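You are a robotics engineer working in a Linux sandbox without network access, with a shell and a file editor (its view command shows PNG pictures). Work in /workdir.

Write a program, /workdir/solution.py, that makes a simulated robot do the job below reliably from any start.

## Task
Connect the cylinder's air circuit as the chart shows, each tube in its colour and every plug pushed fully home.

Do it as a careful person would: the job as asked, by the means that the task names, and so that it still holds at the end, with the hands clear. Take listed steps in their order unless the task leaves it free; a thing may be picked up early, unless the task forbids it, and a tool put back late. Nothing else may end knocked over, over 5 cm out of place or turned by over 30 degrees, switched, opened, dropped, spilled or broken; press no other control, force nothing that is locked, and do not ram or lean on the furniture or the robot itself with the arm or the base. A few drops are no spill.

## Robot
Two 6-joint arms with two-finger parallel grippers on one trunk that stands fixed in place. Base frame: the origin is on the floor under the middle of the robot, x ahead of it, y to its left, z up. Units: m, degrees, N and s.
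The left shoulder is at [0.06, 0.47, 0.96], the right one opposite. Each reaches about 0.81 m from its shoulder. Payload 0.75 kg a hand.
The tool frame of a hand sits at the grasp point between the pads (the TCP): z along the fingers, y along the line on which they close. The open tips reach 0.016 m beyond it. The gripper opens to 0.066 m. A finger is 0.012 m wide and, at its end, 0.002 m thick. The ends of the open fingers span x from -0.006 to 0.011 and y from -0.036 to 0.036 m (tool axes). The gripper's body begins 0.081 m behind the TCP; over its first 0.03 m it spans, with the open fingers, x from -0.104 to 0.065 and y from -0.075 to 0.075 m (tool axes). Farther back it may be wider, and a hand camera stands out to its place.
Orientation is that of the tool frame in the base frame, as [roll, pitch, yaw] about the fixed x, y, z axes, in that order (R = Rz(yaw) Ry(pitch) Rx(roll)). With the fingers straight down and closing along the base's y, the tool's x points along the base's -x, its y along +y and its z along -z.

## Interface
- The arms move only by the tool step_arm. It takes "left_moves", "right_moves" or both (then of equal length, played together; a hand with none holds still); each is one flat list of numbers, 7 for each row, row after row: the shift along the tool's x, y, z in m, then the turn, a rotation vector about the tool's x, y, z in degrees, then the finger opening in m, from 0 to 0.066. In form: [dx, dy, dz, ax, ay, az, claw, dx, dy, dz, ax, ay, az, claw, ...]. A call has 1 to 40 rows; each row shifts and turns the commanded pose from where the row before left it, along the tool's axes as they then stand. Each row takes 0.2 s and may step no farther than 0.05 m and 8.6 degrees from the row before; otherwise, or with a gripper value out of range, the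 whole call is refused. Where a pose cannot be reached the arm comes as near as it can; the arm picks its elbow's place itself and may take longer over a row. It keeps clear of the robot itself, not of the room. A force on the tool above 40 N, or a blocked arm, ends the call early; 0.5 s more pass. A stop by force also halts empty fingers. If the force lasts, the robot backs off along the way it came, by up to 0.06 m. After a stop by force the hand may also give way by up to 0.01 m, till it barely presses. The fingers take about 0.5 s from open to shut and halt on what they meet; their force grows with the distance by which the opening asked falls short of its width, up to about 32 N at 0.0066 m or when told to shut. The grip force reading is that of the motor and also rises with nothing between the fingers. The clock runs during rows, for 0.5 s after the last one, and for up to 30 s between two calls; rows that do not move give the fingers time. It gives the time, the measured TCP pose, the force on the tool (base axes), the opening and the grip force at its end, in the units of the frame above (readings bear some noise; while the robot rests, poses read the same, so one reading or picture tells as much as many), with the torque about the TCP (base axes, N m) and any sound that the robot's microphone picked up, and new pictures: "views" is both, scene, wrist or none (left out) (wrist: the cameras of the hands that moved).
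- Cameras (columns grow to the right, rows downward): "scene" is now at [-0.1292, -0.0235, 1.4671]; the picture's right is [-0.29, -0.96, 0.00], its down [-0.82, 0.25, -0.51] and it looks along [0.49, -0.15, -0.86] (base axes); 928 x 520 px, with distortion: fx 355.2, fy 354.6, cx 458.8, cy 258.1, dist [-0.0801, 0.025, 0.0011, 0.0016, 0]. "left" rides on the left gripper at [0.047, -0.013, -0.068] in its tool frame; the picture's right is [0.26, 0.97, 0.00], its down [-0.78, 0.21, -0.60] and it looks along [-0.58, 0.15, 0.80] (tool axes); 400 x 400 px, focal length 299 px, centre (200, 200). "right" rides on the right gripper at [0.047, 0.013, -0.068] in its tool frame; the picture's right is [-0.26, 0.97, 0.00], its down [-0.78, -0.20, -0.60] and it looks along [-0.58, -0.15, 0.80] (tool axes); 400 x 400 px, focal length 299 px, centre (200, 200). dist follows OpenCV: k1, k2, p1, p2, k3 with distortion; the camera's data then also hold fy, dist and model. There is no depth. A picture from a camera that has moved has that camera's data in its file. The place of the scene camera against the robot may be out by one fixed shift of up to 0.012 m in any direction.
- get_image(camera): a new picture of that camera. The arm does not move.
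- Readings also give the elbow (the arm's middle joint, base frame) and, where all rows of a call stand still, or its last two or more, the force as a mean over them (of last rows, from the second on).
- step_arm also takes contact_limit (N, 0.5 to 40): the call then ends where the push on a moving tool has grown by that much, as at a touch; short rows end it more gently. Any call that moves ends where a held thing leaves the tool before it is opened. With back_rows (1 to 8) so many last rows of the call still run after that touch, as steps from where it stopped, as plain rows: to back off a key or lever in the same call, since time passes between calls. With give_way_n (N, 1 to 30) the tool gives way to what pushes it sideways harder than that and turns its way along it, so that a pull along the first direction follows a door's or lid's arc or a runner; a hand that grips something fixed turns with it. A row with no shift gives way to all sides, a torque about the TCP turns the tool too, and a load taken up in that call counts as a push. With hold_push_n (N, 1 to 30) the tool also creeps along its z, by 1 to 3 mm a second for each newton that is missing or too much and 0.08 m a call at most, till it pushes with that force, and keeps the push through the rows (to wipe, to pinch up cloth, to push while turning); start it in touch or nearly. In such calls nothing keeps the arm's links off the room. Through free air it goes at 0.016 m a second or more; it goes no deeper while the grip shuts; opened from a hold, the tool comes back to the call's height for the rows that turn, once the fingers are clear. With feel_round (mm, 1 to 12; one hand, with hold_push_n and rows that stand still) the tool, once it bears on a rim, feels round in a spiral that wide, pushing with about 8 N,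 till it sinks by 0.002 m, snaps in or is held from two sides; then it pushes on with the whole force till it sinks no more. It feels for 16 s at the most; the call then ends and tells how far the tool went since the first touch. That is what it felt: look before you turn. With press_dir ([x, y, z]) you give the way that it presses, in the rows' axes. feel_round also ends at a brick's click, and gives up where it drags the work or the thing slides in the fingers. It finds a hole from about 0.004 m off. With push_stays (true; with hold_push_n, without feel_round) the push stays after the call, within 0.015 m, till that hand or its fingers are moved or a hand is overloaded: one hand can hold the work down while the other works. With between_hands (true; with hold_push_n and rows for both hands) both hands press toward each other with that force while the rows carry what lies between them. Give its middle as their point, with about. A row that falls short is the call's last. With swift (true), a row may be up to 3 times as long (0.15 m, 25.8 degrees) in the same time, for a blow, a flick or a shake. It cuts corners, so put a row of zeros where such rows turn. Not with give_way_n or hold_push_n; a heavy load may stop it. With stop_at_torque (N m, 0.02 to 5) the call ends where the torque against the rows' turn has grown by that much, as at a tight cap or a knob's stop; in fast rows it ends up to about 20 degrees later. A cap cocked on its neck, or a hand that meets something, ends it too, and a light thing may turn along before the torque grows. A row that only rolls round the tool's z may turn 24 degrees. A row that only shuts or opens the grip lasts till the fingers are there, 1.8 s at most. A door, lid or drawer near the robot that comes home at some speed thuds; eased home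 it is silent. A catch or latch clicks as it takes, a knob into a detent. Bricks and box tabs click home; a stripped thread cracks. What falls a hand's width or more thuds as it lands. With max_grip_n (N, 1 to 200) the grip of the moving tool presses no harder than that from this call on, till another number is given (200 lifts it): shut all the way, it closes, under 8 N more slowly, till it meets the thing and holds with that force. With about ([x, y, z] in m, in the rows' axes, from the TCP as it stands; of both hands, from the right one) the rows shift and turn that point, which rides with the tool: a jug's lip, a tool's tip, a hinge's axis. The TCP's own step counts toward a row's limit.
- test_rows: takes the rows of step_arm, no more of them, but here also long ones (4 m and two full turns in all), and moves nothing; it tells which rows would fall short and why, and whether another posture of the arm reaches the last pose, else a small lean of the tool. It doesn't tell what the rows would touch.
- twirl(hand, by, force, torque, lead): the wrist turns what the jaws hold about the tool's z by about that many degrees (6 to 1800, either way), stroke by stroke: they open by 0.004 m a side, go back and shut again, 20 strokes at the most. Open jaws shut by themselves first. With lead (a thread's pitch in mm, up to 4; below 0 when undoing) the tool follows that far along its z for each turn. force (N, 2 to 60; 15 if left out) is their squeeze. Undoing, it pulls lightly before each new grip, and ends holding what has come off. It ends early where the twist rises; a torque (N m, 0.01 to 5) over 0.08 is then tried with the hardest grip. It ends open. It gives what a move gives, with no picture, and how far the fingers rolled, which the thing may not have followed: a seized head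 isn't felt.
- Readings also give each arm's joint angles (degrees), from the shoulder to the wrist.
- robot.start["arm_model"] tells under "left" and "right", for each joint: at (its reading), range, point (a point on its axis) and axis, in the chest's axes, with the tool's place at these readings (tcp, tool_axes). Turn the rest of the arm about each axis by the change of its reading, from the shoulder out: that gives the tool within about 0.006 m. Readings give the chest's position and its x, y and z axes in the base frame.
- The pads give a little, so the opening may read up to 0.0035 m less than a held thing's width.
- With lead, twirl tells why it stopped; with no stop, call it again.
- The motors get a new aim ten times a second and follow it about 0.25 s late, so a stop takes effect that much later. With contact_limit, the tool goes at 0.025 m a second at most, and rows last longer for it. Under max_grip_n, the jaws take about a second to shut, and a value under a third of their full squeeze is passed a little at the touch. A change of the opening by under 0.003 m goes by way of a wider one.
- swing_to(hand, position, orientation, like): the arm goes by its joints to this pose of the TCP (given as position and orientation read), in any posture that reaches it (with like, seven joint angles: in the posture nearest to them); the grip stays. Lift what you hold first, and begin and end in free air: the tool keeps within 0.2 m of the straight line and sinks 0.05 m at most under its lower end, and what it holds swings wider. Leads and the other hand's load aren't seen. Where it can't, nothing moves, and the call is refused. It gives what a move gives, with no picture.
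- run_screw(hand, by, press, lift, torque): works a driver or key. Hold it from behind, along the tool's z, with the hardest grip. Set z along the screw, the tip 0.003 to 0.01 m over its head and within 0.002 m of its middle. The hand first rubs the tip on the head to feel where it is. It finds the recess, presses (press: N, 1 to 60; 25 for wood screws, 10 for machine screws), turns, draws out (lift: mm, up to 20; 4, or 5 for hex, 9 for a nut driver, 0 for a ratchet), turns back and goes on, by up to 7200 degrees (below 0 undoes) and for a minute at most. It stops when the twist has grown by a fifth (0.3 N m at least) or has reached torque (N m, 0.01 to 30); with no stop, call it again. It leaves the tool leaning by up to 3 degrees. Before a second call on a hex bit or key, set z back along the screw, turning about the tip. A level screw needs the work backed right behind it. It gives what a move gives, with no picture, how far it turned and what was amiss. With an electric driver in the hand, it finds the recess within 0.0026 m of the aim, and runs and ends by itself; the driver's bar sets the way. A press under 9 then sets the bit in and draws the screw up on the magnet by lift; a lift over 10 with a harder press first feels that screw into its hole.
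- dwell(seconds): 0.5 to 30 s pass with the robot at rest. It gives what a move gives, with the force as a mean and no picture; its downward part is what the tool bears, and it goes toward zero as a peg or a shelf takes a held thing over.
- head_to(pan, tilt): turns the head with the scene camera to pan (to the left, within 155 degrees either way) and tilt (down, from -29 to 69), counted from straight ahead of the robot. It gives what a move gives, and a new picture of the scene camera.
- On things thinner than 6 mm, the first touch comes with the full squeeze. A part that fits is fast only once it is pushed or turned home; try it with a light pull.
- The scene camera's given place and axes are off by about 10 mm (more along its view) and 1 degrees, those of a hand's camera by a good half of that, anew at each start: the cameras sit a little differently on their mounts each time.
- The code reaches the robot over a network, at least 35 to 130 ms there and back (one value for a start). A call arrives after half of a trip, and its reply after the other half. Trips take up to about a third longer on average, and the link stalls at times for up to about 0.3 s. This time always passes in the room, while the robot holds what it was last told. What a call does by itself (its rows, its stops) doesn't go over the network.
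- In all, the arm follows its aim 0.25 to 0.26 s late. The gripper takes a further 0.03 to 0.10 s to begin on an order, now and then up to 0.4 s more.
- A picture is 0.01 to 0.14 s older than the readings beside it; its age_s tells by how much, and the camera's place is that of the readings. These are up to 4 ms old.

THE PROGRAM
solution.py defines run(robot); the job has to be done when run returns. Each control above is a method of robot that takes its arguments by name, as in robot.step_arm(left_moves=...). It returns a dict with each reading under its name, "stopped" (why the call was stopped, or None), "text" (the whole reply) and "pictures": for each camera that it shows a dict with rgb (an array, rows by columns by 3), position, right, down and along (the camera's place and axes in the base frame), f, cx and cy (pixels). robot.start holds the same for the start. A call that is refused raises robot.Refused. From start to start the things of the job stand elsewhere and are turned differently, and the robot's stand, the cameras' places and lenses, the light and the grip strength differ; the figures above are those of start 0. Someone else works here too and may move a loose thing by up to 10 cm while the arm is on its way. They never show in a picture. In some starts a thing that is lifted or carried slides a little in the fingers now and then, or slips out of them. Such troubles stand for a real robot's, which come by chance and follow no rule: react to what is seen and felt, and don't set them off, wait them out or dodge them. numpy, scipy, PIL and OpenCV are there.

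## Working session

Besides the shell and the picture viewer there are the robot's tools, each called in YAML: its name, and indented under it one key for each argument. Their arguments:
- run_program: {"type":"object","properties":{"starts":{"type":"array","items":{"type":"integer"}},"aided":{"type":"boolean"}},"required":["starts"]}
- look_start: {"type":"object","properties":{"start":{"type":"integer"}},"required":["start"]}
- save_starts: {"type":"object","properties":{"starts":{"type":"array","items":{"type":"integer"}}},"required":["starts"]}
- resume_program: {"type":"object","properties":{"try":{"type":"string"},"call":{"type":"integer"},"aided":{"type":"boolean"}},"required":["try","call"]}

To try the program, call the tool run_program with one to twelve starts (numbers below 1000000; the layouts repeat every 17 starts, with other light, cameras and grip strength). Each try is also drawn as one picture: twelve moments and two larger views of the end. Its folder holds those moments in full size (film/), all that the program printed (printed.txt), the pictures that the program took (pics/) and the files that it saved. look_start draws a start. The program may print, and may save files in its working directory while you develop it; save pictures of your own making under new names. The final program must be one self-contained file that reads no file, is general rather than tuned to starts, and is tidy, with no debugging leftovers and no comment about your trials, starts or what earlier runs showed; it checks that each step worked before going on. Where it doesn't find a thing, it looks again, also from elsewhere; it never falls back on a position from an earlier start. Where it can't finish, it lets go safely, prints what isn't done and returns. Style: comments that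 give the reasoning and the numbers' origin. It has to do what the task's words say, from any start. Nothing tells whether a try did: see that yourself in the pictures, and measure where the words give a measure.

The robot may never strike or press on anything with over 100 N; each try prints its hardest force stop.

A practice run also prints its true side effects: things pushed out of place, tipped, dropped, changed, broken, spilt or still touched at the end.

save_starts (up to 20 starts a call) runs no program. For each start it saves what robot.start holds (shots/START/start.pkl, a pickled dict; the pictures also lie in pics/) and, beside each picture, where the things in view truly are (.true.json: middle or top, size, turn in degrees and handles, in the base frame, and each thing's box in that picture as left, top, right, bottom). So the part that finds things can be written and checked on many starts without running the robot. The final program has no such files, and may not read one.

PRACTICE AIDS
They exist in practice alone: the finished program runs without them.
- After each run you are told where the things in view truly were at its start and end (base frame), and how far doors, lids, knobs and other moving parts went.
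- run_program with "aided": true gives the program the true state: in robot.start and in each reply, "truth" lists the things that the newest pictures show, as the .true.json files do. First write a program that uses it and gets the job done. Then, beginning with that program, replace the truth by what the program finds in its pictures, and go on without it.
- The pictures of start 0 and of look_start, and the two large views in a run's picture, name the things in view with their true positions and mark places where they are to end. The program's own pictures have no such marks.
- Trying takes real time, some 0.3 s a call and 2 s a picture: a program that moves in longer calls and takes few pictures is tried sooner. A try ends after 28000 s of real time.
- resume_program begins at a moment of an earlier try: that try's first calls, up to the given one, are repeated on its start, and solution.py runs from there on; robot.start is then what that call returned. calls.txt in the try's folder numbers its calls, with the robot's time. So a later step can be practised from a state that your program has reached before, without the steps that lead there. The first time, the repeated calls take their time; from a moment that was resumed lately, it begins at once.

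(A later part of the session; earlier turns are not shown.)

```bash
cd /workdir && ls runs/046_start172 && grep -n -B14 -A22 '!!' runs/046_start172/dbg.txt | cut -c1-220; echo; cat runs/046_start172/printed.txt | cut -c1-220 | tail -20
```

```text
calls.txt
d016_survey.jpg
d030_survey.jpg
d034_scene_blue.jpg
d034_scene_red.jpg
d034_scene_yellow.jpg
d036_near.jpg
d038_near.jpg
d049_near.jpg
d051_near.jpg
d053_near.jpg
d055_near.jpg
d057_near.jpg
d059_near.jpg
d076_portR.jpg
d078_portR.jpg
d080_portR.jpg
d095_portR.jpg
d097_portR.jpg
d099_portR.jpg
d116_scene_blue.jpg
d116_scene_red.jpg
d116_scene_yellow.jpg
d118_near.jpg
d120_near.jpg
d128_portM2.jpg
d130_portM2.jpg
d132_portM2.jpg
d134_portM2.jpg
d150_scene_blue.jpg
d150_scene_red.jpg
d150_scene_yellow.jpg
d152_near.jpg
d154_near.jpg
d164_portC.jpg
d166_portC.jpg
d168_portC.jpg
d184_scene_blue.jpg
d184_scene_red.jpg
d184_scene_yellow.jpg
d186_near.jpg
d188_near.jpg
d197_portM4.jpg
d199_portM4.jpg
d201_portM4.jpg
d211_scene_blue.jpg
d211_scene_red.jpg
d211_scene_yellow.jpg
d213_near.jpg
d215_near.jpg
d228_portM14.jpg
d230_portM14.jpg
d232_portM14.jpg
d248_scene_blue.jpg
d248_scene_red.jpg
d248_scene_yellow.jpg
d250_near.jpg
d252_near.jpg
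d259_portP2.jpg
d261_portP2.jpg
d263_portP2.jpg
d265_portP2.jpg
d267_portP2.jpg
d279_scene_blue.jpg
d279_scene_red.jpg
d279_scene_yellow.jpg
d281_near.jpg
d283_near.jpg
d295_portP1.jpg
d297_portP1.jpg
d299_portP1.jpg
d316_scene_blue.jpg
d316_scene_red.jpg
d316_scene_yellow.jpg
d318_near.jpg
d320_near.jpg
d335_scene_blue.jpg
d335_scene_red.jpg
d335_scene_yellow.jpg
d337_near.jpg
d339_near.jpg
d346_portA.jpg
d348_portA.jpg
d350_portA.jpg
d361_scene_blue.jpg
d361_scene_red.jpg
d361_scene_yellow.jpg
d363_near.jpg
d365_near.jpg
d378_portM1.jpg
d380_portM1.jpg
d382_portM1.jpg
d393_scene_blue.jpg
d393_scene_red.jpg
d393_scene_yellow.jpg
d395_near.jpg
d397_near.jpg
d406_portB.jpg
d408_portB.jpg
d410_portB.jpg
d425_scene_blue.jpg
d425_scene_red.jpg
d425_scene_yellow.jpg
dbg.txt
film
film.png
log.pkl
pics
printed.txt
solution.py
states.pkl
189-306   felt [ 2.  -1.8 -7.1] [-2.7  2.2  2.8] : it sank and bears again, or is
190-307   bear 9 0 [-0.6  0.2 -0.8] [3.6 0.8 9.2]
191-308   bear 12 0 [-0.5  0.7 -3.5] [ 2.4  0.6 12.4]
192-309    heard: snap
193-309   bear 12 9 [ 1.9  1.3 -6.7] [-2.3 -1.2 16. ]
194-316 chart 0.40 [244. 112. -51.] -6 M14* 0.82 M1 0.31 M4* 0.80 M2* 0.84 C* 0.74 R* 0.80 P2* 0.80 P1* 0.80 B 0.41 A 0.46
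195-316   loose 0.0 (-52,425)  0; 0.8 (230,-154) L 30; 1.6 (189,-177) L 30; 27.2 (126,153)  0; 27.4 (140,173)  0; 27.8 (129,209)  0;
196-316 scene blue 0.0 (-52,425) 119; 27.2 (126,153) -109; 27.4 (140,173) -69; 27.8 (129,209) 100;
197-316 MOVE blue plug in left A 0.0 ('left', 55, False, 0, 0, 0, 0.026, 0.003) [-52.8 425.3 -44.7] None
198-318   near 1.23 0.43 [-1.5  1.3  1.7] yaw 120->115 pitch 4
199-318   grasp ('left', 55, False, 0, 0, 0, 0.026, 0.003)
200-320   near 1.27 0.46 [ 0.  -0.7 -0.7] yaw 115->114 pitch 2
201-325   down [-1.1  1.1  0.1] [-1.3  1.5  3. ]
202-328   held 0.54 gap 0.0114 ahead 1.2 deep 5.4 y 0.3 slant 54 side 1
203:329 !! step_arm t 645.8 stopped: stopped in row 8 (left hand): the held thing left the tool; the commanded pose is now the measured one [([0.3789, 0.3536, 0.863], [-2.7, 1.9, 0.7], [30.2, 12.2, 0.0, 116.7, -20.5, 59.
204-329   put down (array([  1.4, 419.7]), 100) 0.0
205-329   put down (array([145.8, 407.1]), 70) 0.0
206-335 chart 0.40 [240. 112. -51.] -6 M14* 0.83 M1 0.31 M4* 0.79 M2* 0.82 C* 0.75 R* 0.79 P2* 0.80 P1* 0.78 B 0.41 A 0.45
207-335   loose 0.0 (-72,426)  0; 0.1 (185,-177) L 30; 1.0 (235,-156) L 30; 26.9 (125,153)  0; 27.3 (130,199)  0;
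208-335 scene blue 0.0 (-72,426) 119; 26.9 (125,153) -100; 27.3 (130,199) 90;
209-335 MOVE blue plug in left A 0.0 ('left', 55, False, 0, 0, 0, 0.026, 0.003) [-72.2 426.9 -44.7] None
210-337   near 1.25 0.47 [-0.3 -0.8  1.1] yaw 120->117 pitch 2
211-337   grasp ('left', 55, False, 0, 0, 0, 0.026, 0.003)
212-339   near 1.26 0.48 [ 0.5 -0.3 -0.5] yaw 117->118 pitch 2
213-341   down [0.8 0.  0.8] [-4.7  1.3  3.8]
214-344   held 0.51 gap 0.0117 ahead 2.9 deep 5.0 y 0.2 slant 55 side -0
215-346   held 0.50 gap 0.0117 ahead 2.9 deep 4.9 y 0.2 slant 55 side -0
216-346   port A 0.51 [-0.1  1.3  1. ] tip [-18.1  33.7  20.9] tilt [-0.2  0.1]
217-348   held 0.49 gap 0.0117 ahead 2.9 deep 4.6 y 0.2 slant 55 side -0
218-348   port A 0.49 [-0.7  0.  -0. ] tip [-3.9 22.8  5.7] tilt [-0.4  0.1]
219-350   held 0.50 gap 0.0117 ahead 2.9 deep 4.7 y 0.2 slant 55 side -0
220-350   port A 0.58 [-0.  -0.5  0.1] tip [-0.1 -0.5  5. ] tilt [ 0.3 -0.6]
221-350   settled [-0.1 -0.5  5. ]
222-351   touch [ 2.3 -1.5 -2.3] [-1.4 -0.2  2.7]
223-352   felt [  3.6  -2.9 -10.8] [-1.3  1.4  1.3] : it sank and bears again, or is
224-353   bear 9 0 [-0.1 -0.1 -0.3] [ 3.3 -1.  10.3]
225-354    heard: snap
```

```bash
cd /workdir && sed -n 1,140p solution.py
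```

```text
"""Connects the cylinder's air circuit: five tubes, each plug pushed into its port until it snaps.

The scene camera finds the board, the chart and the loose plugs. Neither it nor the arms' readings are exact
enough for a 6 mm bore. So a hand's camera measures each plug before and after the grasp, the plug is steered to
its port in that same camera's pictures, and the last millimetre is found by feel.

A tube's first plug is carried so that its other plug comes to lie where it can be grasped well. A plug that lies
badly for the arm that reaches its port is first handed over in mid-air, or laid down elsewhere. If it is hidden
or cannot be grasped at all, its tube is traced in three views and dragged out by a free stretch. After each step
the bench is looked at anew, and what has not worked is tried in another way.

Units are m, degrees and N, in the base frame unless stated. Costs have no unit; they only rank choices.
"""

from collections import namedtuple
from itertools import islice, product

import cv2
import numpy as np
from scipy.optimize import least_squares
from scipy.spatial.transform import Rotation

# ---------------------------------------------------------------------------------------------------- Geometry

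UP = np.array([0.0, 0.0, 1.0])
NO_TURN = np.eye(3)


def unit(v):
    return v / np.linalg.norm(v, axis=-1, keepdims=True)


def distance(a, b):
    return np.linalg.norm(a - b)


def rot_y(degrees):
    c, s = np.cos(np.radians(degrees)), np.sin(np.radians(degrees))
    return np.array([[c, 0, s], [0, 1, 0], [-s, 0, c]])


def rot_z(degrees):
    c, s = np.cos(np.radians(degrees)), np.sin(np.radians(degrees))
    return np.array([[c, -s, 0], [s, c, 0], [0, 0, 1]])


def rot_about(vector):
    """Rotation matrix of a rotation vector in radians."""
    return cv2.Rodrigues(np.asarray(vector, float))[0]


def rot_vector(matrix):
    """Rotation vector, in radians, of a rotation matrix."""
    return cv2.Rodrigues(matrix)[0].ravel()


def bearing(v):
    return np.degrees(np.arctan2(v[1], v[0]))


def heading(degrees):
    return rot_z(degrees)[:, 0]


def at_height(point, height):
    return np.r_[point[:2], height]


def angle_between(a, b):
    return np.degrees(np.arccos(np.clip(unit(a) @ unit(b), -1, 1)))


def leaning(azimuth, lean):
    """Tool axes with the fingers leaning from straight down toward an azimuth, camera underneath."""
    return rot_z(azimuth) @ rot_y(180 - lean)


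# ---------------------------------------------------------------------------------------------------- The arms

# Link lengths and joint ranges, from robot.start["arm_model"]; its third joint is fixed and left out.
UPPER_ARM, ELBOW_CRANK, FOREARM, WRIST_TO_TCP = 0.3059, 11.31, 0.300, 0.1997
SHOULDER = {"left": np.array([0.06, 0.47, 0.96]), "right": np.array([0.06, -0.47, 0.96])}
MIRROR = {"left": np.array([-1, 1, 1, -1, 1, -1]), "right": np.ones(6)}
JOINT_LOW = np.array([-170, -98, 24, -168, -100, -170])
JOINT_HIGH = np.array([170, 67, 168, 168, 121, 170])
# How stiff the joints are, in N m per radian: the ratio of their torque to their lag behind the aim.
STIFFNESS = np.array([290, 230, 200, 40, 140, 40.0])
# Just under what step_arm allows for a row, and the most rows in a call.
ROW_SHIFT, ROW_TURN, MOST_ROWS = 0.049, 8.5, 40
WIDE_OPEN = 0.066


def forward(hand, joints):
    """TCP, tool axes and wrist at these joint angles."""
    q = joints * MIRROR[hand]
    axes = rot_z(q[0])
    elbow = SHOULDER[hand] + (axes @ rot_y(q[1] + ELBOW_CRANK))[:, 2] * UPPER_ARM
    axes = axes @ rot_y(q[1] + q[2])
    wrist = elbow + axes[:, 2] * FOREARM
    axes = axes @ rot_z(q[3]) @ rot_y(q[4]) @ rot_z(q[5])
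    return wrist + axes[:, 2] * WRIST_TO_TCP, axes, wrist


def inverse(hand, place, axes, near=None):
    """Joint angles for a pose, of the two wrist postures the one nearer to `near`; None if out of reach."""
    reach = place - axes[:, 2] * WRIST_TO_TCP - SHOULDER[hand]
    d = np.linalg.norm(reach)
    if not 0.05 < d < UPPER_ARM + FOREARM:
        return None
    bend = np.degrees(np.arccos((d * d - UPPER_ARM**2 - FOREARM**2) / (2 * UPPER_ARM * FOREARM)))
    rise = np.degrees(np.arccos(reach[2] / d) - np.arccos((d * d + UPPER_ARM**2 - FOREARM**2) / (2 * d * UPPER_ARM)))
    m = (rot_z(bearing(reach)) @ rot_y(rise + bend)).T @ axes
    roll, pitch = bearing(m[:, 2]), np.degrees(np.arccos(np.clip(m[2, 2], -1, 1)))
    spin = bearing(((rot_z(roll) @ rot_y(pitch)).T @ m)[:, 0])
    found = []
    for wrist in ((roll, pitch, spin), (roll + 180, -pitch, spin + 180)):
        q = np.array([bearing(reach), rise - ELBOW_CRANK, bend + ELBOW_CRANK, *wrist]) * MIRROR[hand]
        q[3:] = (q[3:] + 180) % 360 - 180
        if np.all((JOINT_LOW <= q) & (q <= JOINT_HIGH)):
            found.append(q)
    near = np.zeros(6) if near is None else near
    return min(found, key=lambda q: np.abs(q - near)[3:].sum() + abs(q[3]), default=None)


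def jacobian(hand, joints):
    """Shift of the TCP (rows 0-2) and turn of the tool (rows 3-5) for each radian of each joint."""
    place, axes, _ = forward(hand, joints)
    columns = []
    for step in np.eye(6) * 0.01:
        p, a, _ = forward(hand, joints + step)
        columns.append(np.r_[p - place, rot_vector(a @ axes.T)] / np.radians(0.01))
    return np.array(columns).T


def with_wrist_fixed(hand, joints, place):
    """These joint angles with the first three changed so that the TCP is at `place`."""
    q = joints.copy()
    for _ in range(12):
        miss = place - forward(hand, q)[0]
        if np.linalg.norm(miss) < 1e-5:
```

View /workdir/runs/046_start172/film.png

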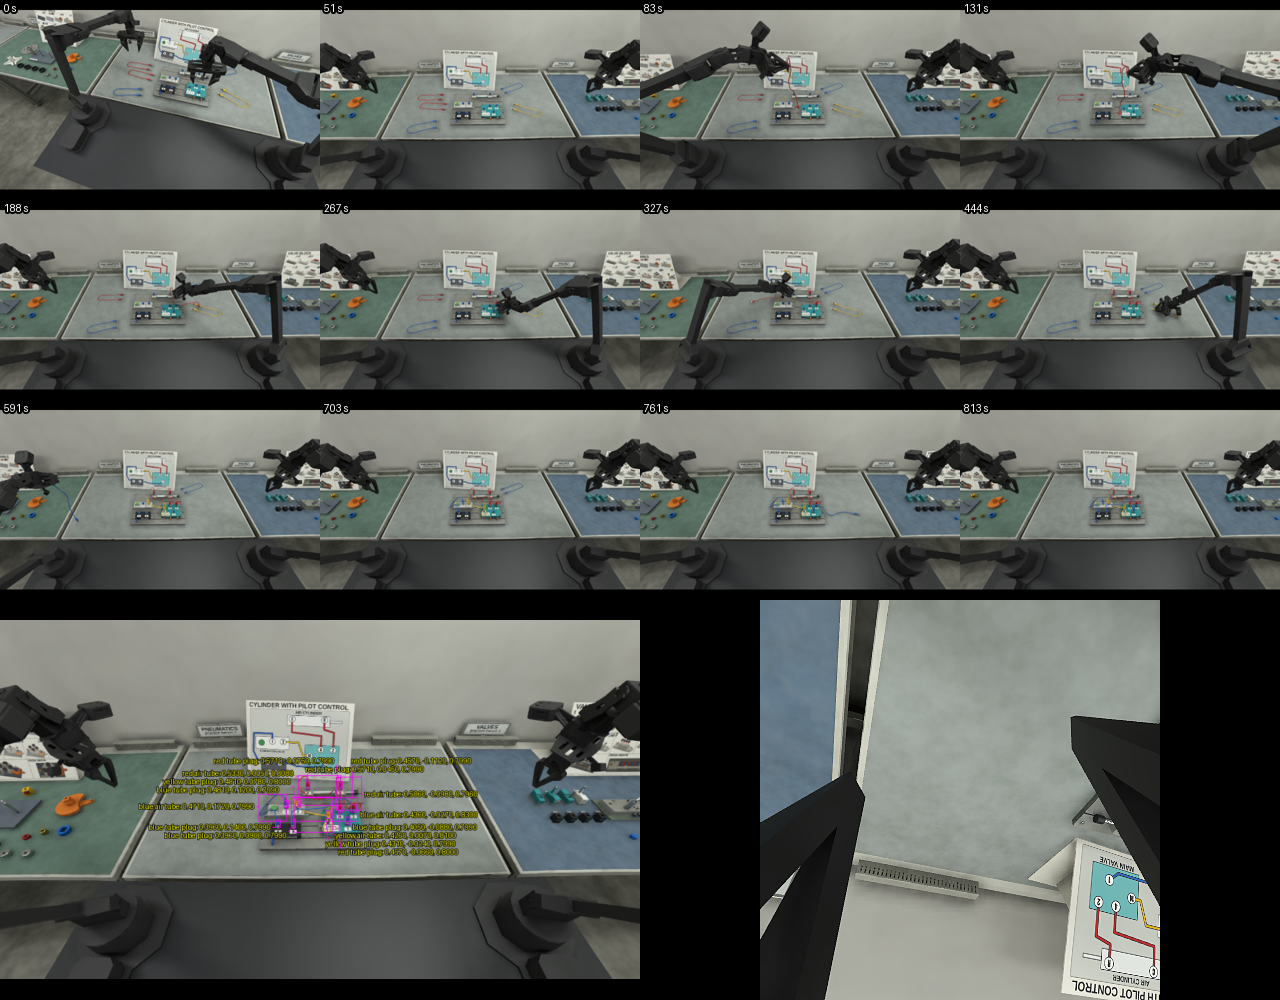

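```bash
cd /workdir && for s in 172 173 176 189 190 192 194 208; do echo "=== $s"; grep -n -B5 'put down' runs/046_start$s/dbg.txt | cut -c1-170 | grep -v '^--$' | head -40; done
```

```text
=== 172
199-318   grasp ('left', 55, False, 0, 0, 0, 0.026, 0.003)
200-320   near 1.27 0.46 [ 0.  -0.7 -0.7] yaw 115->114 pitch 2
201-325   down [-1.1  1.1  0.1] [-1.3  1.5  3. ]
202-328   held 0.54 gap 0.0114 ahead 1.2 deep 5.4 y 0.3 slant 54 side 1
203-329 !! step_arm t 645.8 stopped: stopped in row 8 (left hand): the held thing left the tool; the commanded pose is now the measured one [([0.3789, 0.3536, 0.863], [-2
204:329   put down (array([  1.4, 419.7]), 100) 0.0
205:329   put down (array([145.8, 407.1]), 70) 0.0
=== 173
160-254   near 1.18 0.46 [ 0.1 -2.2  2.8] yaw 130->133 pitch -6
161-254   grasp ('left', 105, False, 10, 0, 0, 0.026, 0.003)
162-256   near 1.20 0.47 [0.6 3.2 1.1] yaw 133->133 pitch -6
163-260   down [-0.8  1.1 -0.2] [-4.9  1.5  3.6]
164-263   held 0.32 gap 0.0114 ahead 4.3 deep 5.3 y 0.4 slant 108 side -1
165:263   put down (array([145.8, 365.1]), 70) 0.0114
174-280   near 1.26 0.46 [-0.6 -5.4  0.2] yaw 157->156 pitch -4
175-280   grasp ('left', 90, False, 0, 0, 0, 0.026, 0.003)
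176-282   near 1.22 0.47 [-0.8  2.6 -0.1] yaw 156->155 pitch -5
177-286   down [0.2 0.4 0.4] [-2.2 -0.2  1. ]
178-289   held 0.33 gap 0.0114 ahead 0.2 deep 3.0 y 1.1 slant 71 side 0
179:289   put down (array([ 50., 382.]), 90) 0.0114
256-408   felt [ -8.    2.9 -14.9] [-3.4 -3.1 12.2] 
257-408   overshoot -3.0
258-409   pull 3 0.4 [-0.4  0.  -1.8]
259-410   pull 6 5.3 [-0.8 -0.3 -2.9]
260-411   pull 9 13.0 [-0.6 -0.2 -4.7]
261:413   put down (array([ 98.6, 419.7]), 80) 0.0114
=== 176
64-108   held 0.29 gap 0.0115 ahead 4.2 deep -1.1 y -0.8 slant 62 side 8
65-110   held 0.30 gap 0.0115 ahead 0.7 deep 8.8 y 0.7 slant 50 side 3
66-110   held 0.30 gap 0.0115 ahead 0.7 deep 8.8 y 0.7 slant 50 side 3
67-112   held 0.27 gap 0.0115 ahead 2.2 deep 5.7 y 0.2 slant 54 side 6
68-112   held 0.27 gap 0.0115 ahead 2.1 deep 6.1 y 0.2 slant 54 side 6
69:112   put down (array([  91.4, -326.7]), -100) 0.0115
252-401   held 0.28 gap 0.0115 ahead 2.3 deep 7.2 y -0.6 slant 49 side 11
253-403   held 0.27 gap 0.0115 ahead 5.3 deep -1.7 y -1.1 slant 57 side 8
254-403   held 0.27 gap 0.0115 ahead 5.3 deep -1.7 y -1.1 slant 57 side 8
255-405   held 0.30 gap 0.0115 ahead 4.0 deep 4.1 y -0.9 slant 47 side 11
256-405   held 0.30 gap 0.0115 ahead 4.0 deep 4.1 y -0.9 slant 47 side 11
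257:405   put down (array([ -26., -344.]), -90) 0.0115
270-429   held 0.27 gap 0.0115 ahead 4.5 deep 0.7 y -0.6 slant 58 side 8
271-429   held 0.26 gap 0.0115 ahead 4.5 deep 0.7 y -0.6 slant 58 side 8
272-431   held 0.27 gap 0.0115 ahead 3.5 deep 4.0 y 0.1 slant 56 side 7
273-431   held 0.31 gap 0.0115 ahead 4.5 deep 0.5 y -1.1 slant 58 side 12
274-431   port B 0.43 [ 3.2  0.3 -1.2] tip [-25.6 -37.1  27. ] tilt [-18.4  -8.9]
275:431   put down (array([  69.8, -327.1]), -70) 0.0115
=== 189
255-407   near 1.29 0.48 [ -4.2   1.5 -16.1] yaw -170->-169 pitch -25
256-407   grasp ('right', 75, True, 0, 0, 0, 0.026, 0.003)
257-409   near 1.28 0.49 [ 4.  -4.9 -1.8] yaw -169->-171 pitch -25
258-415   down [0.1 1.3 0.7] [0.1 0.5 1.7]
259-418   held 0.32 gap 0.0114 ahead 3.5 deep 6.7 y -0.1 slant -73 side 3
260:418   put down (array([ -26., -344.]), -90) 0.0114
=== 190
198-313   bear 15 9 [ 1.3 -0.2 -1.8] [-3.8 -0.4 18.1]
199-314   bear 18 9 [ 1.4 -0.3 -2.1] [-6.9 -0.4 24.6]
200-315   pull 3 2.0 [-6.  -0.8 -1.6]
201-316   pull 6 3.6 [-2.5  0.2 -6. ]
202-317   pull 9 18.2 [ 0.5  0.9 -1.4]
203:318   put down (array([145.8, 365.1]), 85) 0.0115
=== 192
150-234   pull 3 2.0 [-4.7 -0.9 -2. ]
151-235   pull 6 4.9 [-3.6 -1.6 -5.7]
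152-236   pull 9 28.7 [ 3.1  2.2 -3.5]
153-239   held 0.40 gap 0.0114 ahead 0.5 deep 1.1 y -0.1 slant 78 side -2
154-239   port M4 0.32 [-0.7  0.7  0.2] tip [-24.5  47.   33.4] tilt [-11.3  17.6]
155:239   put down (array([140., 349.]), 90) 0.0114
=== 194
171-266   near 1.22 0.44 [2.5 0.  0.1] yaw -143->-145 pitch 5
172-268   down [ 1.2 -0.9  1.3] [2.8 2.3 8. ]
173-271   held 0.51 gap 0.0115 ahead 2.3 deep 5.4 y -0.2 slant 57 side -2
174-276   held 0.35 gap 0.0114 ahead -2.3 deep -5.8 y 0.4 slant 77 side -0
175-276   port P1 0.70 [ 2.6 -0.6 -2.7] tip [-15.3  34.   17.8] tilt [-22.5  23.5]
176:276   put down (array([  0., 290.]), -115) 0.0114
=== 208
64-109 MOVE red lay down right M2 11.4 ('right', 90, False, 0, 0, -0.019, 0.014, 0.002) [   1.  -251.1  -44.7] None
65-111   near 1.24 0.52 [ 0.3 -5.3  1.4] yaw 170->175 pitch -7
66-111   grasp ('right', 90, False, 0, 0, 0.0255, 0.014, 0.002)
67-113   near 1.24 0.51 [-2.1  3.2 -0.4] yaw 175->175 pitch -7
68-119   down [0.7 1.3 0.9] [-0.7  0.7  2.2]
69:121   put down (array([  -0. , -293.5]), -120) 0.0046
78-141   held 0.59 gap 0.0115 ahead 12.1 deep 7.5 y -0.7 slant 74 side -3
79-143   held 0.47 gap 0.0115 ahead 11.9 deep 7.2 y -0.6 slant 72 side -2
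80-143   port M2 0.00 [-6.3  0.5 -5.7] tip [ -6.8 -30.9  33.8] tilt [ -9.2 -13.3]
81-145   held 0.45 gap 0.0115 ahead 12.3 deep 7.4 y -0.5 slant 76 side -2
82-145   port M2 0.40 [ 1.3  2.1 -5.6] tip [-46.4 -24.   28.8] tilt [-13.3 -16.6]
83:145   put down (array([  44.2, -314.1]), -110) 0.0115
```

run_program:
  starts: [195,196,197,198,199,200,201,202,203,204,205,206]
  aided: false

```text
start 195: the program ran to its end; ended at 768 s after 385 calls; force stops 0; side effects: none; picture: runs/047_start195/film.png
truly, at the start (base frame, m): blue air tube middle [0.341, 0.418, 0.743]; blue tube plug middle [0.303, 0.312, 0.746], turned -6.0 degrees; blue tube plug middle [0.355, 0.307, 0.746], turned -6.0 degrees; blue air tube middle [0.458, -0.356, 0.743]; blue tube plug middle [0.474, -0.245, 0.746], turned -22.0 degrees; blue tube plug middle [0.522, -0.264, 0.746], turned -22.0 degrees; yellow air tube middle [0.376, -0.33, 0.743]; yellow tube plug middle [0.346, -0.222, 0.746], turned 2.0 degrees; yellow tube plug middle [0.398, -0.22, 0.746], turned 2.0 degrees; red air tube middle [0.615, 0.333, 0.743]; red tube plug middle [0.555, 0.242, 0.746], turned -24.0 degrees; red tube plug middle [0.603, 0.221, 0.746], turned -24.0 degrees; red air tube middle [0.476, 0.375, 0.743]; red tube plug middle [0.425, 0.275, 0.746], turned -14.0 degrees; red tube plug middle [0.475, 0.263, 0.746], turned -14.0 degrees; circuit chart middle [0.741, 0.112, 0.873], turned -91.0 degrees
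truly, at the end (base frame, m): blue air tube middle [0.403, 0.167, 0.796]; blue tube plug middle [0.431, 0.12, 0.799], turned 179.0 degrees; blue tube plug middle [0.346, 0.14, 0.799], turned -136.0 degrees; blue air tube middle [0.386, -0.02, 0.835]; blue tube plug middle [0.355, -0.088, 0.799], turned 81.0 degrees; blue tube plug middle [0.346, 0.09, 0.8], turned 49.0 degrees; yellow air tube middle [0.409, -0.004, 0.819]; yellow tube plug middle [0.381, -0.024, 0.799], turned 70.0 degrees; yellow tube plug middle [0.431, 0.078, 0.799], turned 46.0 degrees; red air tube middle [0.479, -0.013, 0.802]; red tube plug middle [0.521, 0.045, 0.799], turned -179.0 degrees; red tube plug middle [0.407, -0.066, 0.799], turned 163.0 degrees; red air tube middle [0.46, -0.1, 0.797]; red tube plug middle [0.407, -0.112, 0.799], turned -84.0 degrees; red tube plug middle [0.521, -0.075, 0.799], turned 51.0 degrees

start 196: the program ran to its end; ended at 720 s after 401 calls; force stops 0; side effects: none; picture: runs/047_start196/film.png
truly, at the start (base frame, m): blue air tube middle [0.275, 0.32, 0.743]; blue tube plug middle [0.243, 0.213, 0.746], turned -3.0 degrees; blue tube plug middle [0.295, 0.21, 0.746], turned -3.0 degrees; blue air tube middle [0.544, -0.396, 0.743]; blue tube plug middle [0.515, -0.287, 0.746], turned 2.0 degrees; blue tube plug middle [0.567, -0.286, 0.746], turned 2.0 degrees; yellow air tube middle [0.4, -0.36, 0.743]; yellow tube plug middle [0.369, -0.253, 0.746], turned 2.0 degrees; yellow tube plug middle [0.421, -0.251, 0.746], turned 2.0 degrees; red air tube middle [0.601, 0.324, 0.743]; red tube plug middle [0.543, 0.228, 0.746], turned -18.0 degrees; red tube plug middle [0.592, 0.212, 0.746], turned -18.0 degrees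; red air tube middle [0.432, 0.355, 0.743]; red tube plug middle [0.417, 0.244, 0.746], turned 6.0 degrees; red tube plug middle [0.469, 0.249, 0.746], turned 6.0 degrees
truly, at the end (base frame, m): blue air tube middle [0.429, 0.117, 0.805]; blue tube plug middle [0.346, 0.09, 0.799], turned 88.0 degrees; blue tube plug middle [0.431, 0.07, 0.799], turned 158.0 degrees; blue air tube middle [0.392, -0.073, 0.829]; blue tube plug middle [0.355, -0.138, 0.799], turned 83.0 degrees; blue tube plug middle [0.346, 0.039, 0.799], turned 48.0 degrees; yellow air tube middle [0.439, -0.015, 0.803]; yellow tube plug middle [0.381, -0.074, 0.799], turned 88.0 degrees; yellow tube plug middle [0.431, 0.028, 0.799], turned 38.0 degrees; red air tube middle [0.48, -0.046, 0.805]; red tube plug middle [0.521, -0.005, 0.799], turned 151.0 degrees; red tube plug middle [0.407, -0.116, 0.799], turned 135.0 degrees; red air tube middle [0.458, -0.137, 0.797]; red tube plug middle [0.407, -0.162, 0.799], turned -103.0 degrees; red tube plug middle [0.521, -0.125, 0.799], turned 84.0 degrees

start 197: the program ran to its end; ended at 792 s after 458 calls; force stops 0; side effects: none; picture: runs/047_start197/film.png
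truly, at the start (base frame, m): blue air tube middle [0.463, 0.429, 0.743]; blue tube plug middle [0.394, 0.341, 0.746], turned -24.0 degrees; blue tube plug middle [0.441, 0.32, 0.746], turned -24.0 degrees; blue air tube middle [0.61, -0.325, 0.743]; blue tube plug middle [0.582, -0.216, 0.746], turned 1.0 degrees; blue tube plug middle [0.634, -0.215, 0.746], turned 1.0 degrees; yellow air tube middle [0.503, -0.306, 0.743]; yellow tube plug middle [0.457, -0.204, 0.746], turned 11.0 degrees; yellow tube plug middle [0.509, -0.194, 0.746], turned 11.0 degrees; red air tube middle [0.703, 0.443, 0.743]; red tube plug middle [0.632, 0.357, 0.746], turned -26.0 degrees; red tube plug middle [0.678, 0.334, 0.746], turned -26.0 degrees; red air tube middle [0.547, 0.442, 0.743]; red tube plug middle [0.521, 0.333, 0.746], turned 0.0 degrees; red tube plug middle [0.573, 0.332, 0.746], turned 0.0 degrees
truly, at the end (base frame, m): blue air tube middle [0.536, 0.207, 0.804]; blue tube plug middle [0.446, 0.19, 0.799], turned 124.0 degrees; blue tube plug middle [0.531, 0.171, 0.799], turned 152.0 degrees; blue air tube middle [0.486, 0.024, 0.83]; blue tube plug middle [0.455, -0.038, 0.799], turned 82.0 degrees; blue tube plug middle [0.446, 0.14, 0.799], turned 38.0 degrees; yellow air tube middle [0.49, 0.097, 0.801]; yellow tube plug middle [0.481, 0.026, 0.799], turned -38.0 degrees; yellow tube plug middle [0.531, 0.128, 0.799], turned -170.0 degrees; red air tube middle [0.596, 0.043, 0.816]; red tube plug middle [0.621, 0.095, 0.799], turned 169.0 degrees; red tube plug middle [0.507, -0.016, 0.799], turned 154.0 degrees; red air tube middle [0.566, -0.06, 0.796]; red tube plug middle [0.507, -0.062, 0.799], turned -95.0 degrees; red tube plug middle [0.621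, -0.025, 0.799], turned 29.0 degrees

start 198: the program ran to its end; ended at 738 s after 408 calls; force stops 0; side effects: none; picture: runs/047_start198/film.png
truly, at the start (base frame, m): blue air tube middle [0.279, 0.415, 0.743]; blue tube plug middle [0.317, 0.31, 0.746], turned 33.0 degrees; blue tube plug middle [0.361, 0.339, 0.746], turned 33.0 degrees; blue air tube middle [0.666, -0.287, 0.743]; blue tube plug middle [0.615, -0.187, 0.746], turned 14.0 degrees; blue tube plug middle [0.665, -0.175, 0.746], turned 14.0 degrees; yellow air tube middle [0.345, -0.307, 0.743]; yellow tube plug middle [0.345, -0.195, 0.746], turned -13.0 degrees; yellow tube plug middle [0.396, -0.207, 0.746], turned -13.0 degrees; red air tube middle [0.61, 0.424, 0.743]; red tube plug middle [0.567, 0.321, 0.746], turned -9.0 degrees; red tube plug middle [0.619, 0.312, 0.746], turned -9.0 degrees; red air tube middle [0.495, 0.434, 0.743]; red tube plug middle [0.458, 0.328, 0.746], turned -6.0 degrees; red tube plug middle [0.51, 0.323, 0.746], turned -6.0 degrees
truly, at the end (base frame, m): blue air tube middle [0.478, 0.219, 0.806]; blue tube plug middle [0.396, 0.19, 0.799], turned 102.0 degrees; blue tube plug middle [0.481, 0.17, 0.799], turned 150.0 degrees; blue air tube middle [0.431, 0.027, 0.827]; blue tube plug middle [0.405, -0.038, 0.799], turned 67.0 degrees; blue tube plug middle [0.396, 0.14, 0.799], turned 31.0 degrees; yellow air tube middle [0.461, 0.052, 0.82]; yellow tube plug middle [0.431, 0.026, 0.799], turned 85.0 degrees; yellow tube plug middle [0.481, 0.128, 0.799], turned 14.0 degrees; red air tube middle [0.538, 0.055, 0.822]; red tube plug middle [0.571, 0.095, 0.799], turned 152.0 degrees; red tube plug middle [0.457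, -0.016, 0.799], turned 143.0 degrees; red air tube middle [0.507, -0.038, 0.797]; red tube plug middle [0.457, -0.062, 0.799], turned -84.0 degrees; red tube plug middle [0.571, -0.025, 0.799], turned 68.0 degrees

start 199: the program ran to its end; ended at 732 s after 393 calls; force stops 0; side effects: none; picture: runs/047_start199/film.png
truly, at the start (base frame, m): blue air tube middle [0.267, 0.315, 0.743]; blue tube plug middle [0.292, 0.206, 0.746], turned 27.0 degrees; blue tube plug middle [0.339, 0.229, 0.746], turned 27.0 degrees; blue air tube middle [0.455, -0.368, 0.743]; blue tube plug middle [0.472, -0.257, 0.746], turned -22.0 degrees; blue tube plug middle [0.52, -0.276, 0.746], turned -22.0 degrees; yellow air tube middle [0.263, -0.383, 0.743]; yellow tube plug middle [0.271, -0.271, 0.746], turned -17.0 degrees; yellow tube plug middle [0.32, -0.287, 0.746], turned -17.0 degrees; red air tube middle [0.528, 0.34, 0.743]; red tube plug middle [0.488, 0.236, 0.746], turned -8.0 degrees; red tube plug middle [0.54, 0.229, 0.746], turned -8.0 degrees; red air tube middle [0.421, 0.312, 0.743]; red tube plug middle [0.395, 0.203, 0.746], turned 0.0 degrees; red tube plug middle [0.447, 0.203, 0.746], turned 0.0 degrees; circuit chart middle [0.705, -0.016, 0.873], turned -84.0 degrees
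truly, at the end (base frame, m): blue air tube middle [0.43, 0.115, 0.805]; blue tube plug middle [0.346, 0.09, 0.799], turned 86.0 degrees; blue tube plug middle [0.431, 0.07, 0.8], turned 150.0 degrees; blue air tube middle [0.383, -0.072, 0.831]; blue tube plug middle [0.355, -0.138, 0.799], turned 91.0 degrees; blue tube plug middle [0.346, 0.04, 0.799], turned 31.0 degrees; yellow air tube middle [0.449, -0.024, 0.813]; yellow tube plug middle [0.431, 0.028, 0.799], turned 130.0 degrees; yellow tube plug middle [0.381, -0.074, 0.8], turned 94.0 degrees; red air tube middle [0.484, -0.052, 0.806]; red tube plug middle [0.521, -0.005, 0.799], turned 151.0 degrees; red tube plug middle [0.407, -0.116, 0.799], turned 146.0 degrees; red air tube middle [0.453, -0.128, 0.799]; red tube plug middle [0.407, -0.162, 0.799], turned -109.0 degrees; red tube plug middle [0.521, -0.125, 0.799], turned 89.0 degrees

start 200: the program ran to its end; ended at 826 s after 465 calls; force stops 0; side effects: none; picture: runs/047_start200/film.png
truly, at the start (base frame, m): blue air tube middle [0.397, 0.308, 0.743]; blue tube plug middle [0.377, 0.199, 0.746], turned 2.0 degrees; blue tube plug middle [0.428, 0.201, 0.746], turned 5.0 degrees; blue air tube middle [0.594, -0.437, 0.743]; blue tube plug middle [0.609, -0.326, 0.746], turned -21.0 degrees; blue tube plug middle [0.658, -0.345, 0.746], turned -21.0 degrees; yellow air tube middle [0.404, -0.419, 0.743]; yellow tube plug middle [0.413, -0.308, 0.746], turned -18.0 degrees; yellow tube plug middle [0.463, -0.324, 0.746], turned -18.0 degrees; red air tube middle [0.563, 0.292, 0.743]; red tube plug middle [0.602, 0.187, 0.746], turned 34.0 degrees; red tube plug middle [0.645, 0.216, 0.746], turned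 34.0 degrees; red air tube middle [0.476, 0.253, 0.743]; red tube plug middle [0.485, 0.141, 0.746], turned 16.0 degrees; red tube plug middle [0.534, 0.157, 0.746], turned 19.0 degrees
truly, at the end (base frame, m): blue air tube middle [0.529, 0.064, 0.8]; blue tube plug middle [0.531, 0.02, 0.799], turned 163.0 degrees; blue tube plug middle [0.446, 0.04, 0.799], turned -139.0 degrees; blue air tube middle [0.485, -0.123, 0.829]; blue tube plug middle [0.455, -0.188, 0.799], turned 69.0 degrees; blue tube plug middle [0.446, -0.01, 0.799], turned 68.0 degrees; yellow air tube middle [0.505, -0.09, 0.818]; yellow tube plug middle [0.481, -0.124, 0.799], turned 86.0 degrees; yellow tube plug middle [0.531, -0.022, 0.799], turned 62.0 degrees; red air tube middle [0.601, -0.156, 0.818]; red tube plug middle [0.507, -0.166, 0.799], turned 69.0 degrees; red tube plug middle [0.621, -0.055, 0.799], turned 46.0 degrees; red air tube middle [0.576, -0.211, 0.797]; red tube plug middle [0.507, -0.212, 0.799], turned -75.0 degrees; red tube plug middle [0.621, -0.175, 0.799], turned 60.0 degrees

start 201: the program ran to its end; ended at 681 s after 395 calls; force stops 0; side effects: none; picture: runs/047_start201/film.png
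truly, at the start (base frame, m): blue air tube middle [0.317, 0.313, 0.743]; blue tube plug middle [0.332, 0.202, 0.746], turned 21.0 degrees; blue tube plug middle [0.38, 0.221, 0.746], turned 21.0 degrees; blue air tube middle [0.596, -0.419, 0.743]; blue tube plug middle [0.517, -0.339, 0.746], turned 31.0 degrees; blue tube plug middle [0.561, -0.312, 0.746], turned 31.0 degrees; yellow air tube middle [0.353, -0.388, 0.743]; yellow tube plug middle [0.312, -0.284, 0.746], turned 8.0 degrees; yellow tube plug middle [0.363, -0.276, 0.746], turned 8.0 degrees; red air tube middle [0.57, 0.317, 0.743]; red tube plug middle [0.544, 0.208, 0.746], turned 0.0 degrees; red tube plug middle [0.596, 0.208, 0.746], turned 0.0 degrees; red air tube middle [0.492, 0.328, 0.743]; red tube plug middle [0.448, 0.225, 0.746], turned -10.0 degrees; red tube plug middle [0.499, 0.216, 0.746], turned -10.0 degrees; circuit chart middle [0.758, 0.07, 0.873], turned -96.0 degrees
truly, at the end (base frame, m): blue air tube middle [0.468, 0.116, 0.797]; blue tube plug middle [0.481, 0.07, 0.799], turned 159.0 degrees; blue tube plug middle [0.396, 0.09, 0.799], turned -151.0 degrees; blue air tube middle [0.439, -0.078, 0.829]; blue tube plug middle [0.405, -0.138, 0.799], turned 93.0 degrees; blue tube plug middle [0.396, 0.039, 0.799], turned 36.0 degrees; yellow air tube middle [0.466, -0.083, 0.831]; yellow tube plug middle [0.431, -0.074, 0.799], turned 69.0 degrees; yellow tube plug middle [0.481, 0.027, 0.8], turned 36.0 degrees; red air tube middle [0.53, -0.035, 0.799]; red tube plug middle [0.457, -0.116, 0.799], turned 69.0 degrees; red tube plug middle [0.571, -0.005, 0.799], turned 171.0 degrees; red air tube middle [0.512, -0.145, 0.798]; red tube plug middle [0.457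, -0.162, 0.799], turned -94.0 degrees; red tube plug middle [0.571, -0.125, 0.799], turned 70.0 degrees

start 202: the program ran to its end; ended at 732 s after 391 calls; force stops 0; side effects: none; picture: runs/047_start202/film.png
truly, at the start (base frame, m): blue air tube middle [0.339, 0.264, 0.743]; blue tube plug middle [0.28, 0.169, 0.746], turned -19.0 degrees; blue tube plug middle [0.329, 0.152, 0.746], turned -19.0 degrees; blue air tube middle [0.592, -0.423, 0.743]; blue tube plug middle [0.525, -0.333, 0.746], turned 23.0 degrees; blue tube plug middle [0.573, -0.313, 0.746], turned 23.0 degrees; yellow air tube middle [0.385, -0.431, 0.743]; yellow tube plug middle [0.328, -0.334, 0.746], turned 17.0 degrees; yellow tube plug middle [0.378, -0.319, 0.746], turned 17.0 degrees; red air tube middle [0.511, 0.304, 0.743]; red tube plug middle [0.49, 0.194, 0.746], turned 3.0 degrees; red tube plug middle [0.542, 0.196, 0.746], turned 3.0 degrees; red air tube middle [0.421, 0.3, 0.743]; red tube plug middle [0.387, 0.194, 0.746], turned -5.0 degrees; red tube plug middle [0.439, 0.189, 0.746], turned -5.0 degrees
truly, at the end (base frame, m): blue air tube middle [0.427, 0.064, 0.8]; blue tube plug middle [0.431, 0.02, 0.799], turned 154.0 degrees; blue tube plug middle [0.346, 0.04, 0.799], turned -146.0 degrees; blue air tube middle [0.39, -0.121, 0.836]; blue tube plug middle [0.355, -0.188, 0.8], turned 71.0 degrees; blue tube plug middle [0.346, -0.01, 0.799], turned 11.0 degrees; yellow air tube middle [0.406, -0.101, 0.819]; yellow tube plug middle [0.381, -0.124, 0.799], turned 67.0 degrees; yellow tube plug middle [0.431, -0.022, 0.799], turned 60.0 degrees; red air tube middle [0.483, -0.105, 0.806]; red tube plug middle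 [0.521, -0.055, 0.799], turned 153.0 degrees; red tube plug middle [0.407, -0.166, 0.799], turned 141.0 degrees; red air tube middle [0.465, -0.174, 0.797]; red tube plug middle [0.407, -0.212, 0.799], turned -114.0 degrees; red tube plug middle [0.521, -0.175, 0.799], turned 78.0 degrees

start 203: the program ran to its end; ended at 1018 s after 515 calls; force stops 0; side effects: none; picture: runs/047_start203/film.png
truly, at the start (base frame, m): blue air tube middle [0.339, 0.461, 0.743]; blue tube plug middle [0.299, 0.357, 0.746], turned -8.0 degrees; blue tube plug middle [0.35, 0.35, 0.746], turned -8.0 degrees; blue air tube middle [0.521, -0.221, 0.743]; blue tube plug middle [0.505, -0.109, 0.746], turned -5.0 degrees; blue tube plug middle [0.557, -0.114, 0.746], turned -5.0 degrees; yellow air tube middle [0.41, -0.214, 0.743]; yellow tube plug middle [0.353, -0.117, 0.746], turned 17.0 degrees; yellow tube plug middle [0.403, -0.102, 0.746], turned 17.0 degrees; red air tube middle [0.534, 0.514, 0.743]; red tube plug middle [0.487, 0.412, 0.746], turned -12.0 degrees; red tube plug middle [0.538, 0.402, 0.746], turned -12.0 degrees; red air tube middle [0.412, 0.514, 0.743]; red tube plug middle [0.39, 0.404, 0.746], turned 2.0 degrees; red tube plug middle [0.442, 0.406, 0.746], turned 2.0 degrees; circuit chart middle [0.71, 0.207, 0.873], turned -83.0 degrees
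truly, at the end (base frame, m): blue air tube middle [0.405, 0.268, 0.796]; blue tube plug middle [0.431, 0.22, 0.799], turned 179.0 degrees; blue tube plug middle [0.346, 0.24, 0.799], turned -126.0 degrees; blue air tube middle [0.39, 0.078, 0.827]; blue tube plug middle [0.355, 0.012, 0.799], turned 82.0 degrees; blue tube plug middle [0.346, 0.189, 0.799], turned 52.0 degrees; yellow air tube middle [0.381, 0.144, 0.808]; yellow tube plug middle [0.381, 0.076, 0.799], turned 56.0 degrees; yellow tube plug middle [0.431, 0.178, 0.799], turned -15.0 degrees; red air tube middle [0.476, 0.128, 0.8]; red tube plug middle [0.407, 0.034, 0.799], turned 118.0 degrees; red tube plug middle [0.521, 0.145, 0.799], turned 179.0 degrees; red air tube middle [0.473, 0.01, 0.807]; red tube plug middle [0.521, 0.025, 0.799], turned 173.0 degrees; red tube plug middle [0.407, -0.012, 0.799], turned 70.0 degrees

start 204: the program ran to its end; ended at 913 s after 481 calls; force stops 0; side effects: none; picture: runs/047_start204/film.png
truly, at the start (base frame, m): blue air tube middle [0.377, 0.332, 0.743]; blue tube plug middle [0.369, 0.221, 0.746], turned 9.0 degrees; blue tube plug middle [0.421, 0.229, 0.746], turned 9.0 degrees; blue air tube middle [0.67, -0.38, 0.743]; blue tube plug middle [0.611, -0.284, 0.746], turned 18.0 degrees; blue tube plug middle [0.66, -0.268, 0.746], turned 18.0 degrees; yellow air tube middle [0.446, -0.365, 0.743]; yellow tube plug middle [0.44, -0.253, 0.746], turned -10.0 degrees; yellow tube plug middle [0.491, -0.263, 0.746], turned -10.0 degrees; red air tube middle [0.687, 0.343, 0.743]; red tube plug middle [0.65, 0.238, 0.746], turned -6.0 degrees; red tube plug middle [0.701, 0.232, 0.746], turned -6.0 degrees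; red air tube middle [0.535, 0.359, 0.743]; red tube plug middle [0.503, 0.252, 0.746], turned -4.0 degrees; red tube plug middle [0.555, 0.249, 0.746], turned -4.0 degrees
truly, at the end (base frame, m): blue air tube middle [0.526, 0.115, 0.8]; blue tube plug middle [0.531, 0.07, 0.799], turned 153.0 degrees; blue tube plug middle [0.446, 0.09, 0.799], turned -133.0 degrees; blue air tube middle [0.486, -0.078, 0.829]; blue tube plug middle [0.455, -0.138, 0.799], turned 74.0 degrees; blue tube plug middle [0.446, 0.04, 0.799], turned 37.0 degrees; yellow air tube middle [0.509, -0.058, 0.824]; yellow tube plug middle [0.481, -0.074, 0.799], turned 84.0 degrees; yellow tube plug middle [0.531, 0.028, 0.799], turned 73.0 degrees; red air tube middle [0.554, -0.013, 0.819]; red tube plug middle [0.621, -0.005, 0.799], turned 164.0 degrees; red tube plug middle [0.507, -0.115, 0.799], turned 149.0 degrees; red air tube middle [0.557, -0.15, 0.798]; red tube plug middle [0.507, -0.162, 0.799], turned -92.0 degrees; red tube plug middle [0.621, -0.125, 0.799], turned 58.0 degrees

start 205: the program ran to its end; ended at 850 s after 455 calls; force stops 0; side effects: none; picture: runs/047_start205/film.png
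truly, at the start (base frame, m): blue air tube middle [0.417, 0.315, 0.743]; blue tube plug middle [0.346, 0.229, 0.746], turned -26.0 degrees; blue tube plug middle [0.392, 0.206, 0.746], turned -26.0 degrees; blue air tube middle [0.665, -0.395, 0.743]; blue tube plug middle [0.656, -0.283, 0.746], turned -9.0 degrees; blue tube plug middle [0.707, -0.291, 0.746], turned -9.0 degrees; yellow air tube middle [0.574, -0.368, 0.743]; yellow tube plug middle [0.494, -0.289, 0.746], turned 32.0 degrees; yellow tube plug middle [0.538, -0.262, 0.746], turned 32.0 degrees; red air tube middle [0.662, 0.316, 0.743]; red tube plug middle [0.605, 0.22, 0.746], turned -17.0 degrees; red tube plug middle [0.655, 0.204, 0.746], turned -17.0 degrees; red air tube middle [0.511, 0.36, 0.743]; red tube plug middle [0.497, 0.249, 0.746], turned 6.0 degrees; red tube plug middle [0.549, 0.255, 0.746], turned 6.0 degrees
truly, at the end (base frame, m): blue air tube middle [0.549, 0.095, 0.833]; blue tube plug middle [0.531, 0.07, 0.799], turned 145.0 degrees; blue tube plug middle [0.446, 0.09, 0.799], turned -150.0 degrees; blue air tube middle [0.493, -0.074, 0.824]; blue tube plug middle [0.455, -0.138, 0.799], turned 50.0 degrees; blue tube plug middle [0.446, 0.04, 0.799], turned 29.0 degrees; yellow air tube middle [0.515, -0.061, 0.826]; yellow tube plug middle [0.481, -0.074, 0.799], turned 81.0 degrees; yellow tube plug middle [0.531, 0.028, 0.799], turned 30.0 degrees; red air tube middle [0.559, -0.039, 0.799]; red tube plug middle [0.507, -0.116, 0.799], turned 81.0 degrees; red tube plug middle [0.621, -0.005, 0.799], turned 160.0 degrees; red air tube middle [0.558, -0.141, 0.8]; red tube plug middle [0.507, -0.162, 0.799], turned -91.0 degrees; red tube plug middle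 [0.621, -0.125, 0.799], turned 83.0 degrees

start 206: the program ran to its end; ended at 705 s after 392 calls; force stops 0; side effects: none; picture: runs/047_start206/film.png
truly, at the start (base frame, m): blue air tube middle [0.313, 0.398, 0.743]; blue tube plug middle [0.313, 0.287, 0.746], turned 14.0 degrees; blue tube plug middle [0.364, 0.299, 0.746], turned 14.0 degrees; blue air tube middle [0.692, -0.287, 0.743]; blue tube plug middle [0.621, -0.2, 0.746], turned 26.0 degrees; blue tube plug middle [0.667, -0.177, 0.746], turned 26.0 degrees; yellow air tube middle [0.439, -0.347, 0.743]; yellow tube plug middle [0.455, -0.236, 0.746], turned -22.0 degrees; yellow tube plug middle [0.504, -0.256, 0.746], turned -22.0 degrees; red air tube middle [0.584, 0.408, 0.743]; red tube plug middle [0.557, 0.299, 0.746], turned -1.0 degrees; red tube plug middle [0.609, 0.299, 0.746], turned -1.0 degrees; red air tube middle [0.496, 0.364, 0.743]; red tube plug middle [0.459, 0.258, 0.746], turned -6.0 degrees; red tube plug middle [0.51, 0.252, 0.746], turned -6.0 degrees; circuit chart middle [0.768, 0.081, 0.873], turned -96.0 degrees
truly, at the end (base frame, m): blue air tube middle [0.467, 0.167, 0.796]; blue tube plug middle [0.481, 0.12, 0.799], turned 144.0 degrees; blue tube plug middle [0.396, 0.14, 0.799], turned -137.0 degrees; blue air tube middle [0.434, -0.027, 0.834]; blue tube plug middle [0.405, -0.088, 0.799], turned 62.0 degrees; blue tube plug middle [0.396, 0.09, 0.799], turned 31.0 degrees; yellow air tube middle [0.497, 0.032, 0.813]; yellow tube plug middle [0.431, -0.024, 0.799], turned 76.0 degrees; yellow tube plug middle [0.481, 0.079, 0.799], turned 22.0 degrees; red air tube middle [0.532, -0.009, 0.805]; red tube plug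 middle [0.571, 0.045, 0.799], turned 160.0 degrees; red tube plug middle [0.457, -0.066, 0.799], turned 152.0 degrees; red air tube middle [0.546, -0.084, 0.802]; red tube plug middle [0.571, -0.075, 0.799], turned 70.0 degrees; red tube plug middle [0.457, -0.112, 0.799], turned -61.0 degrees
```

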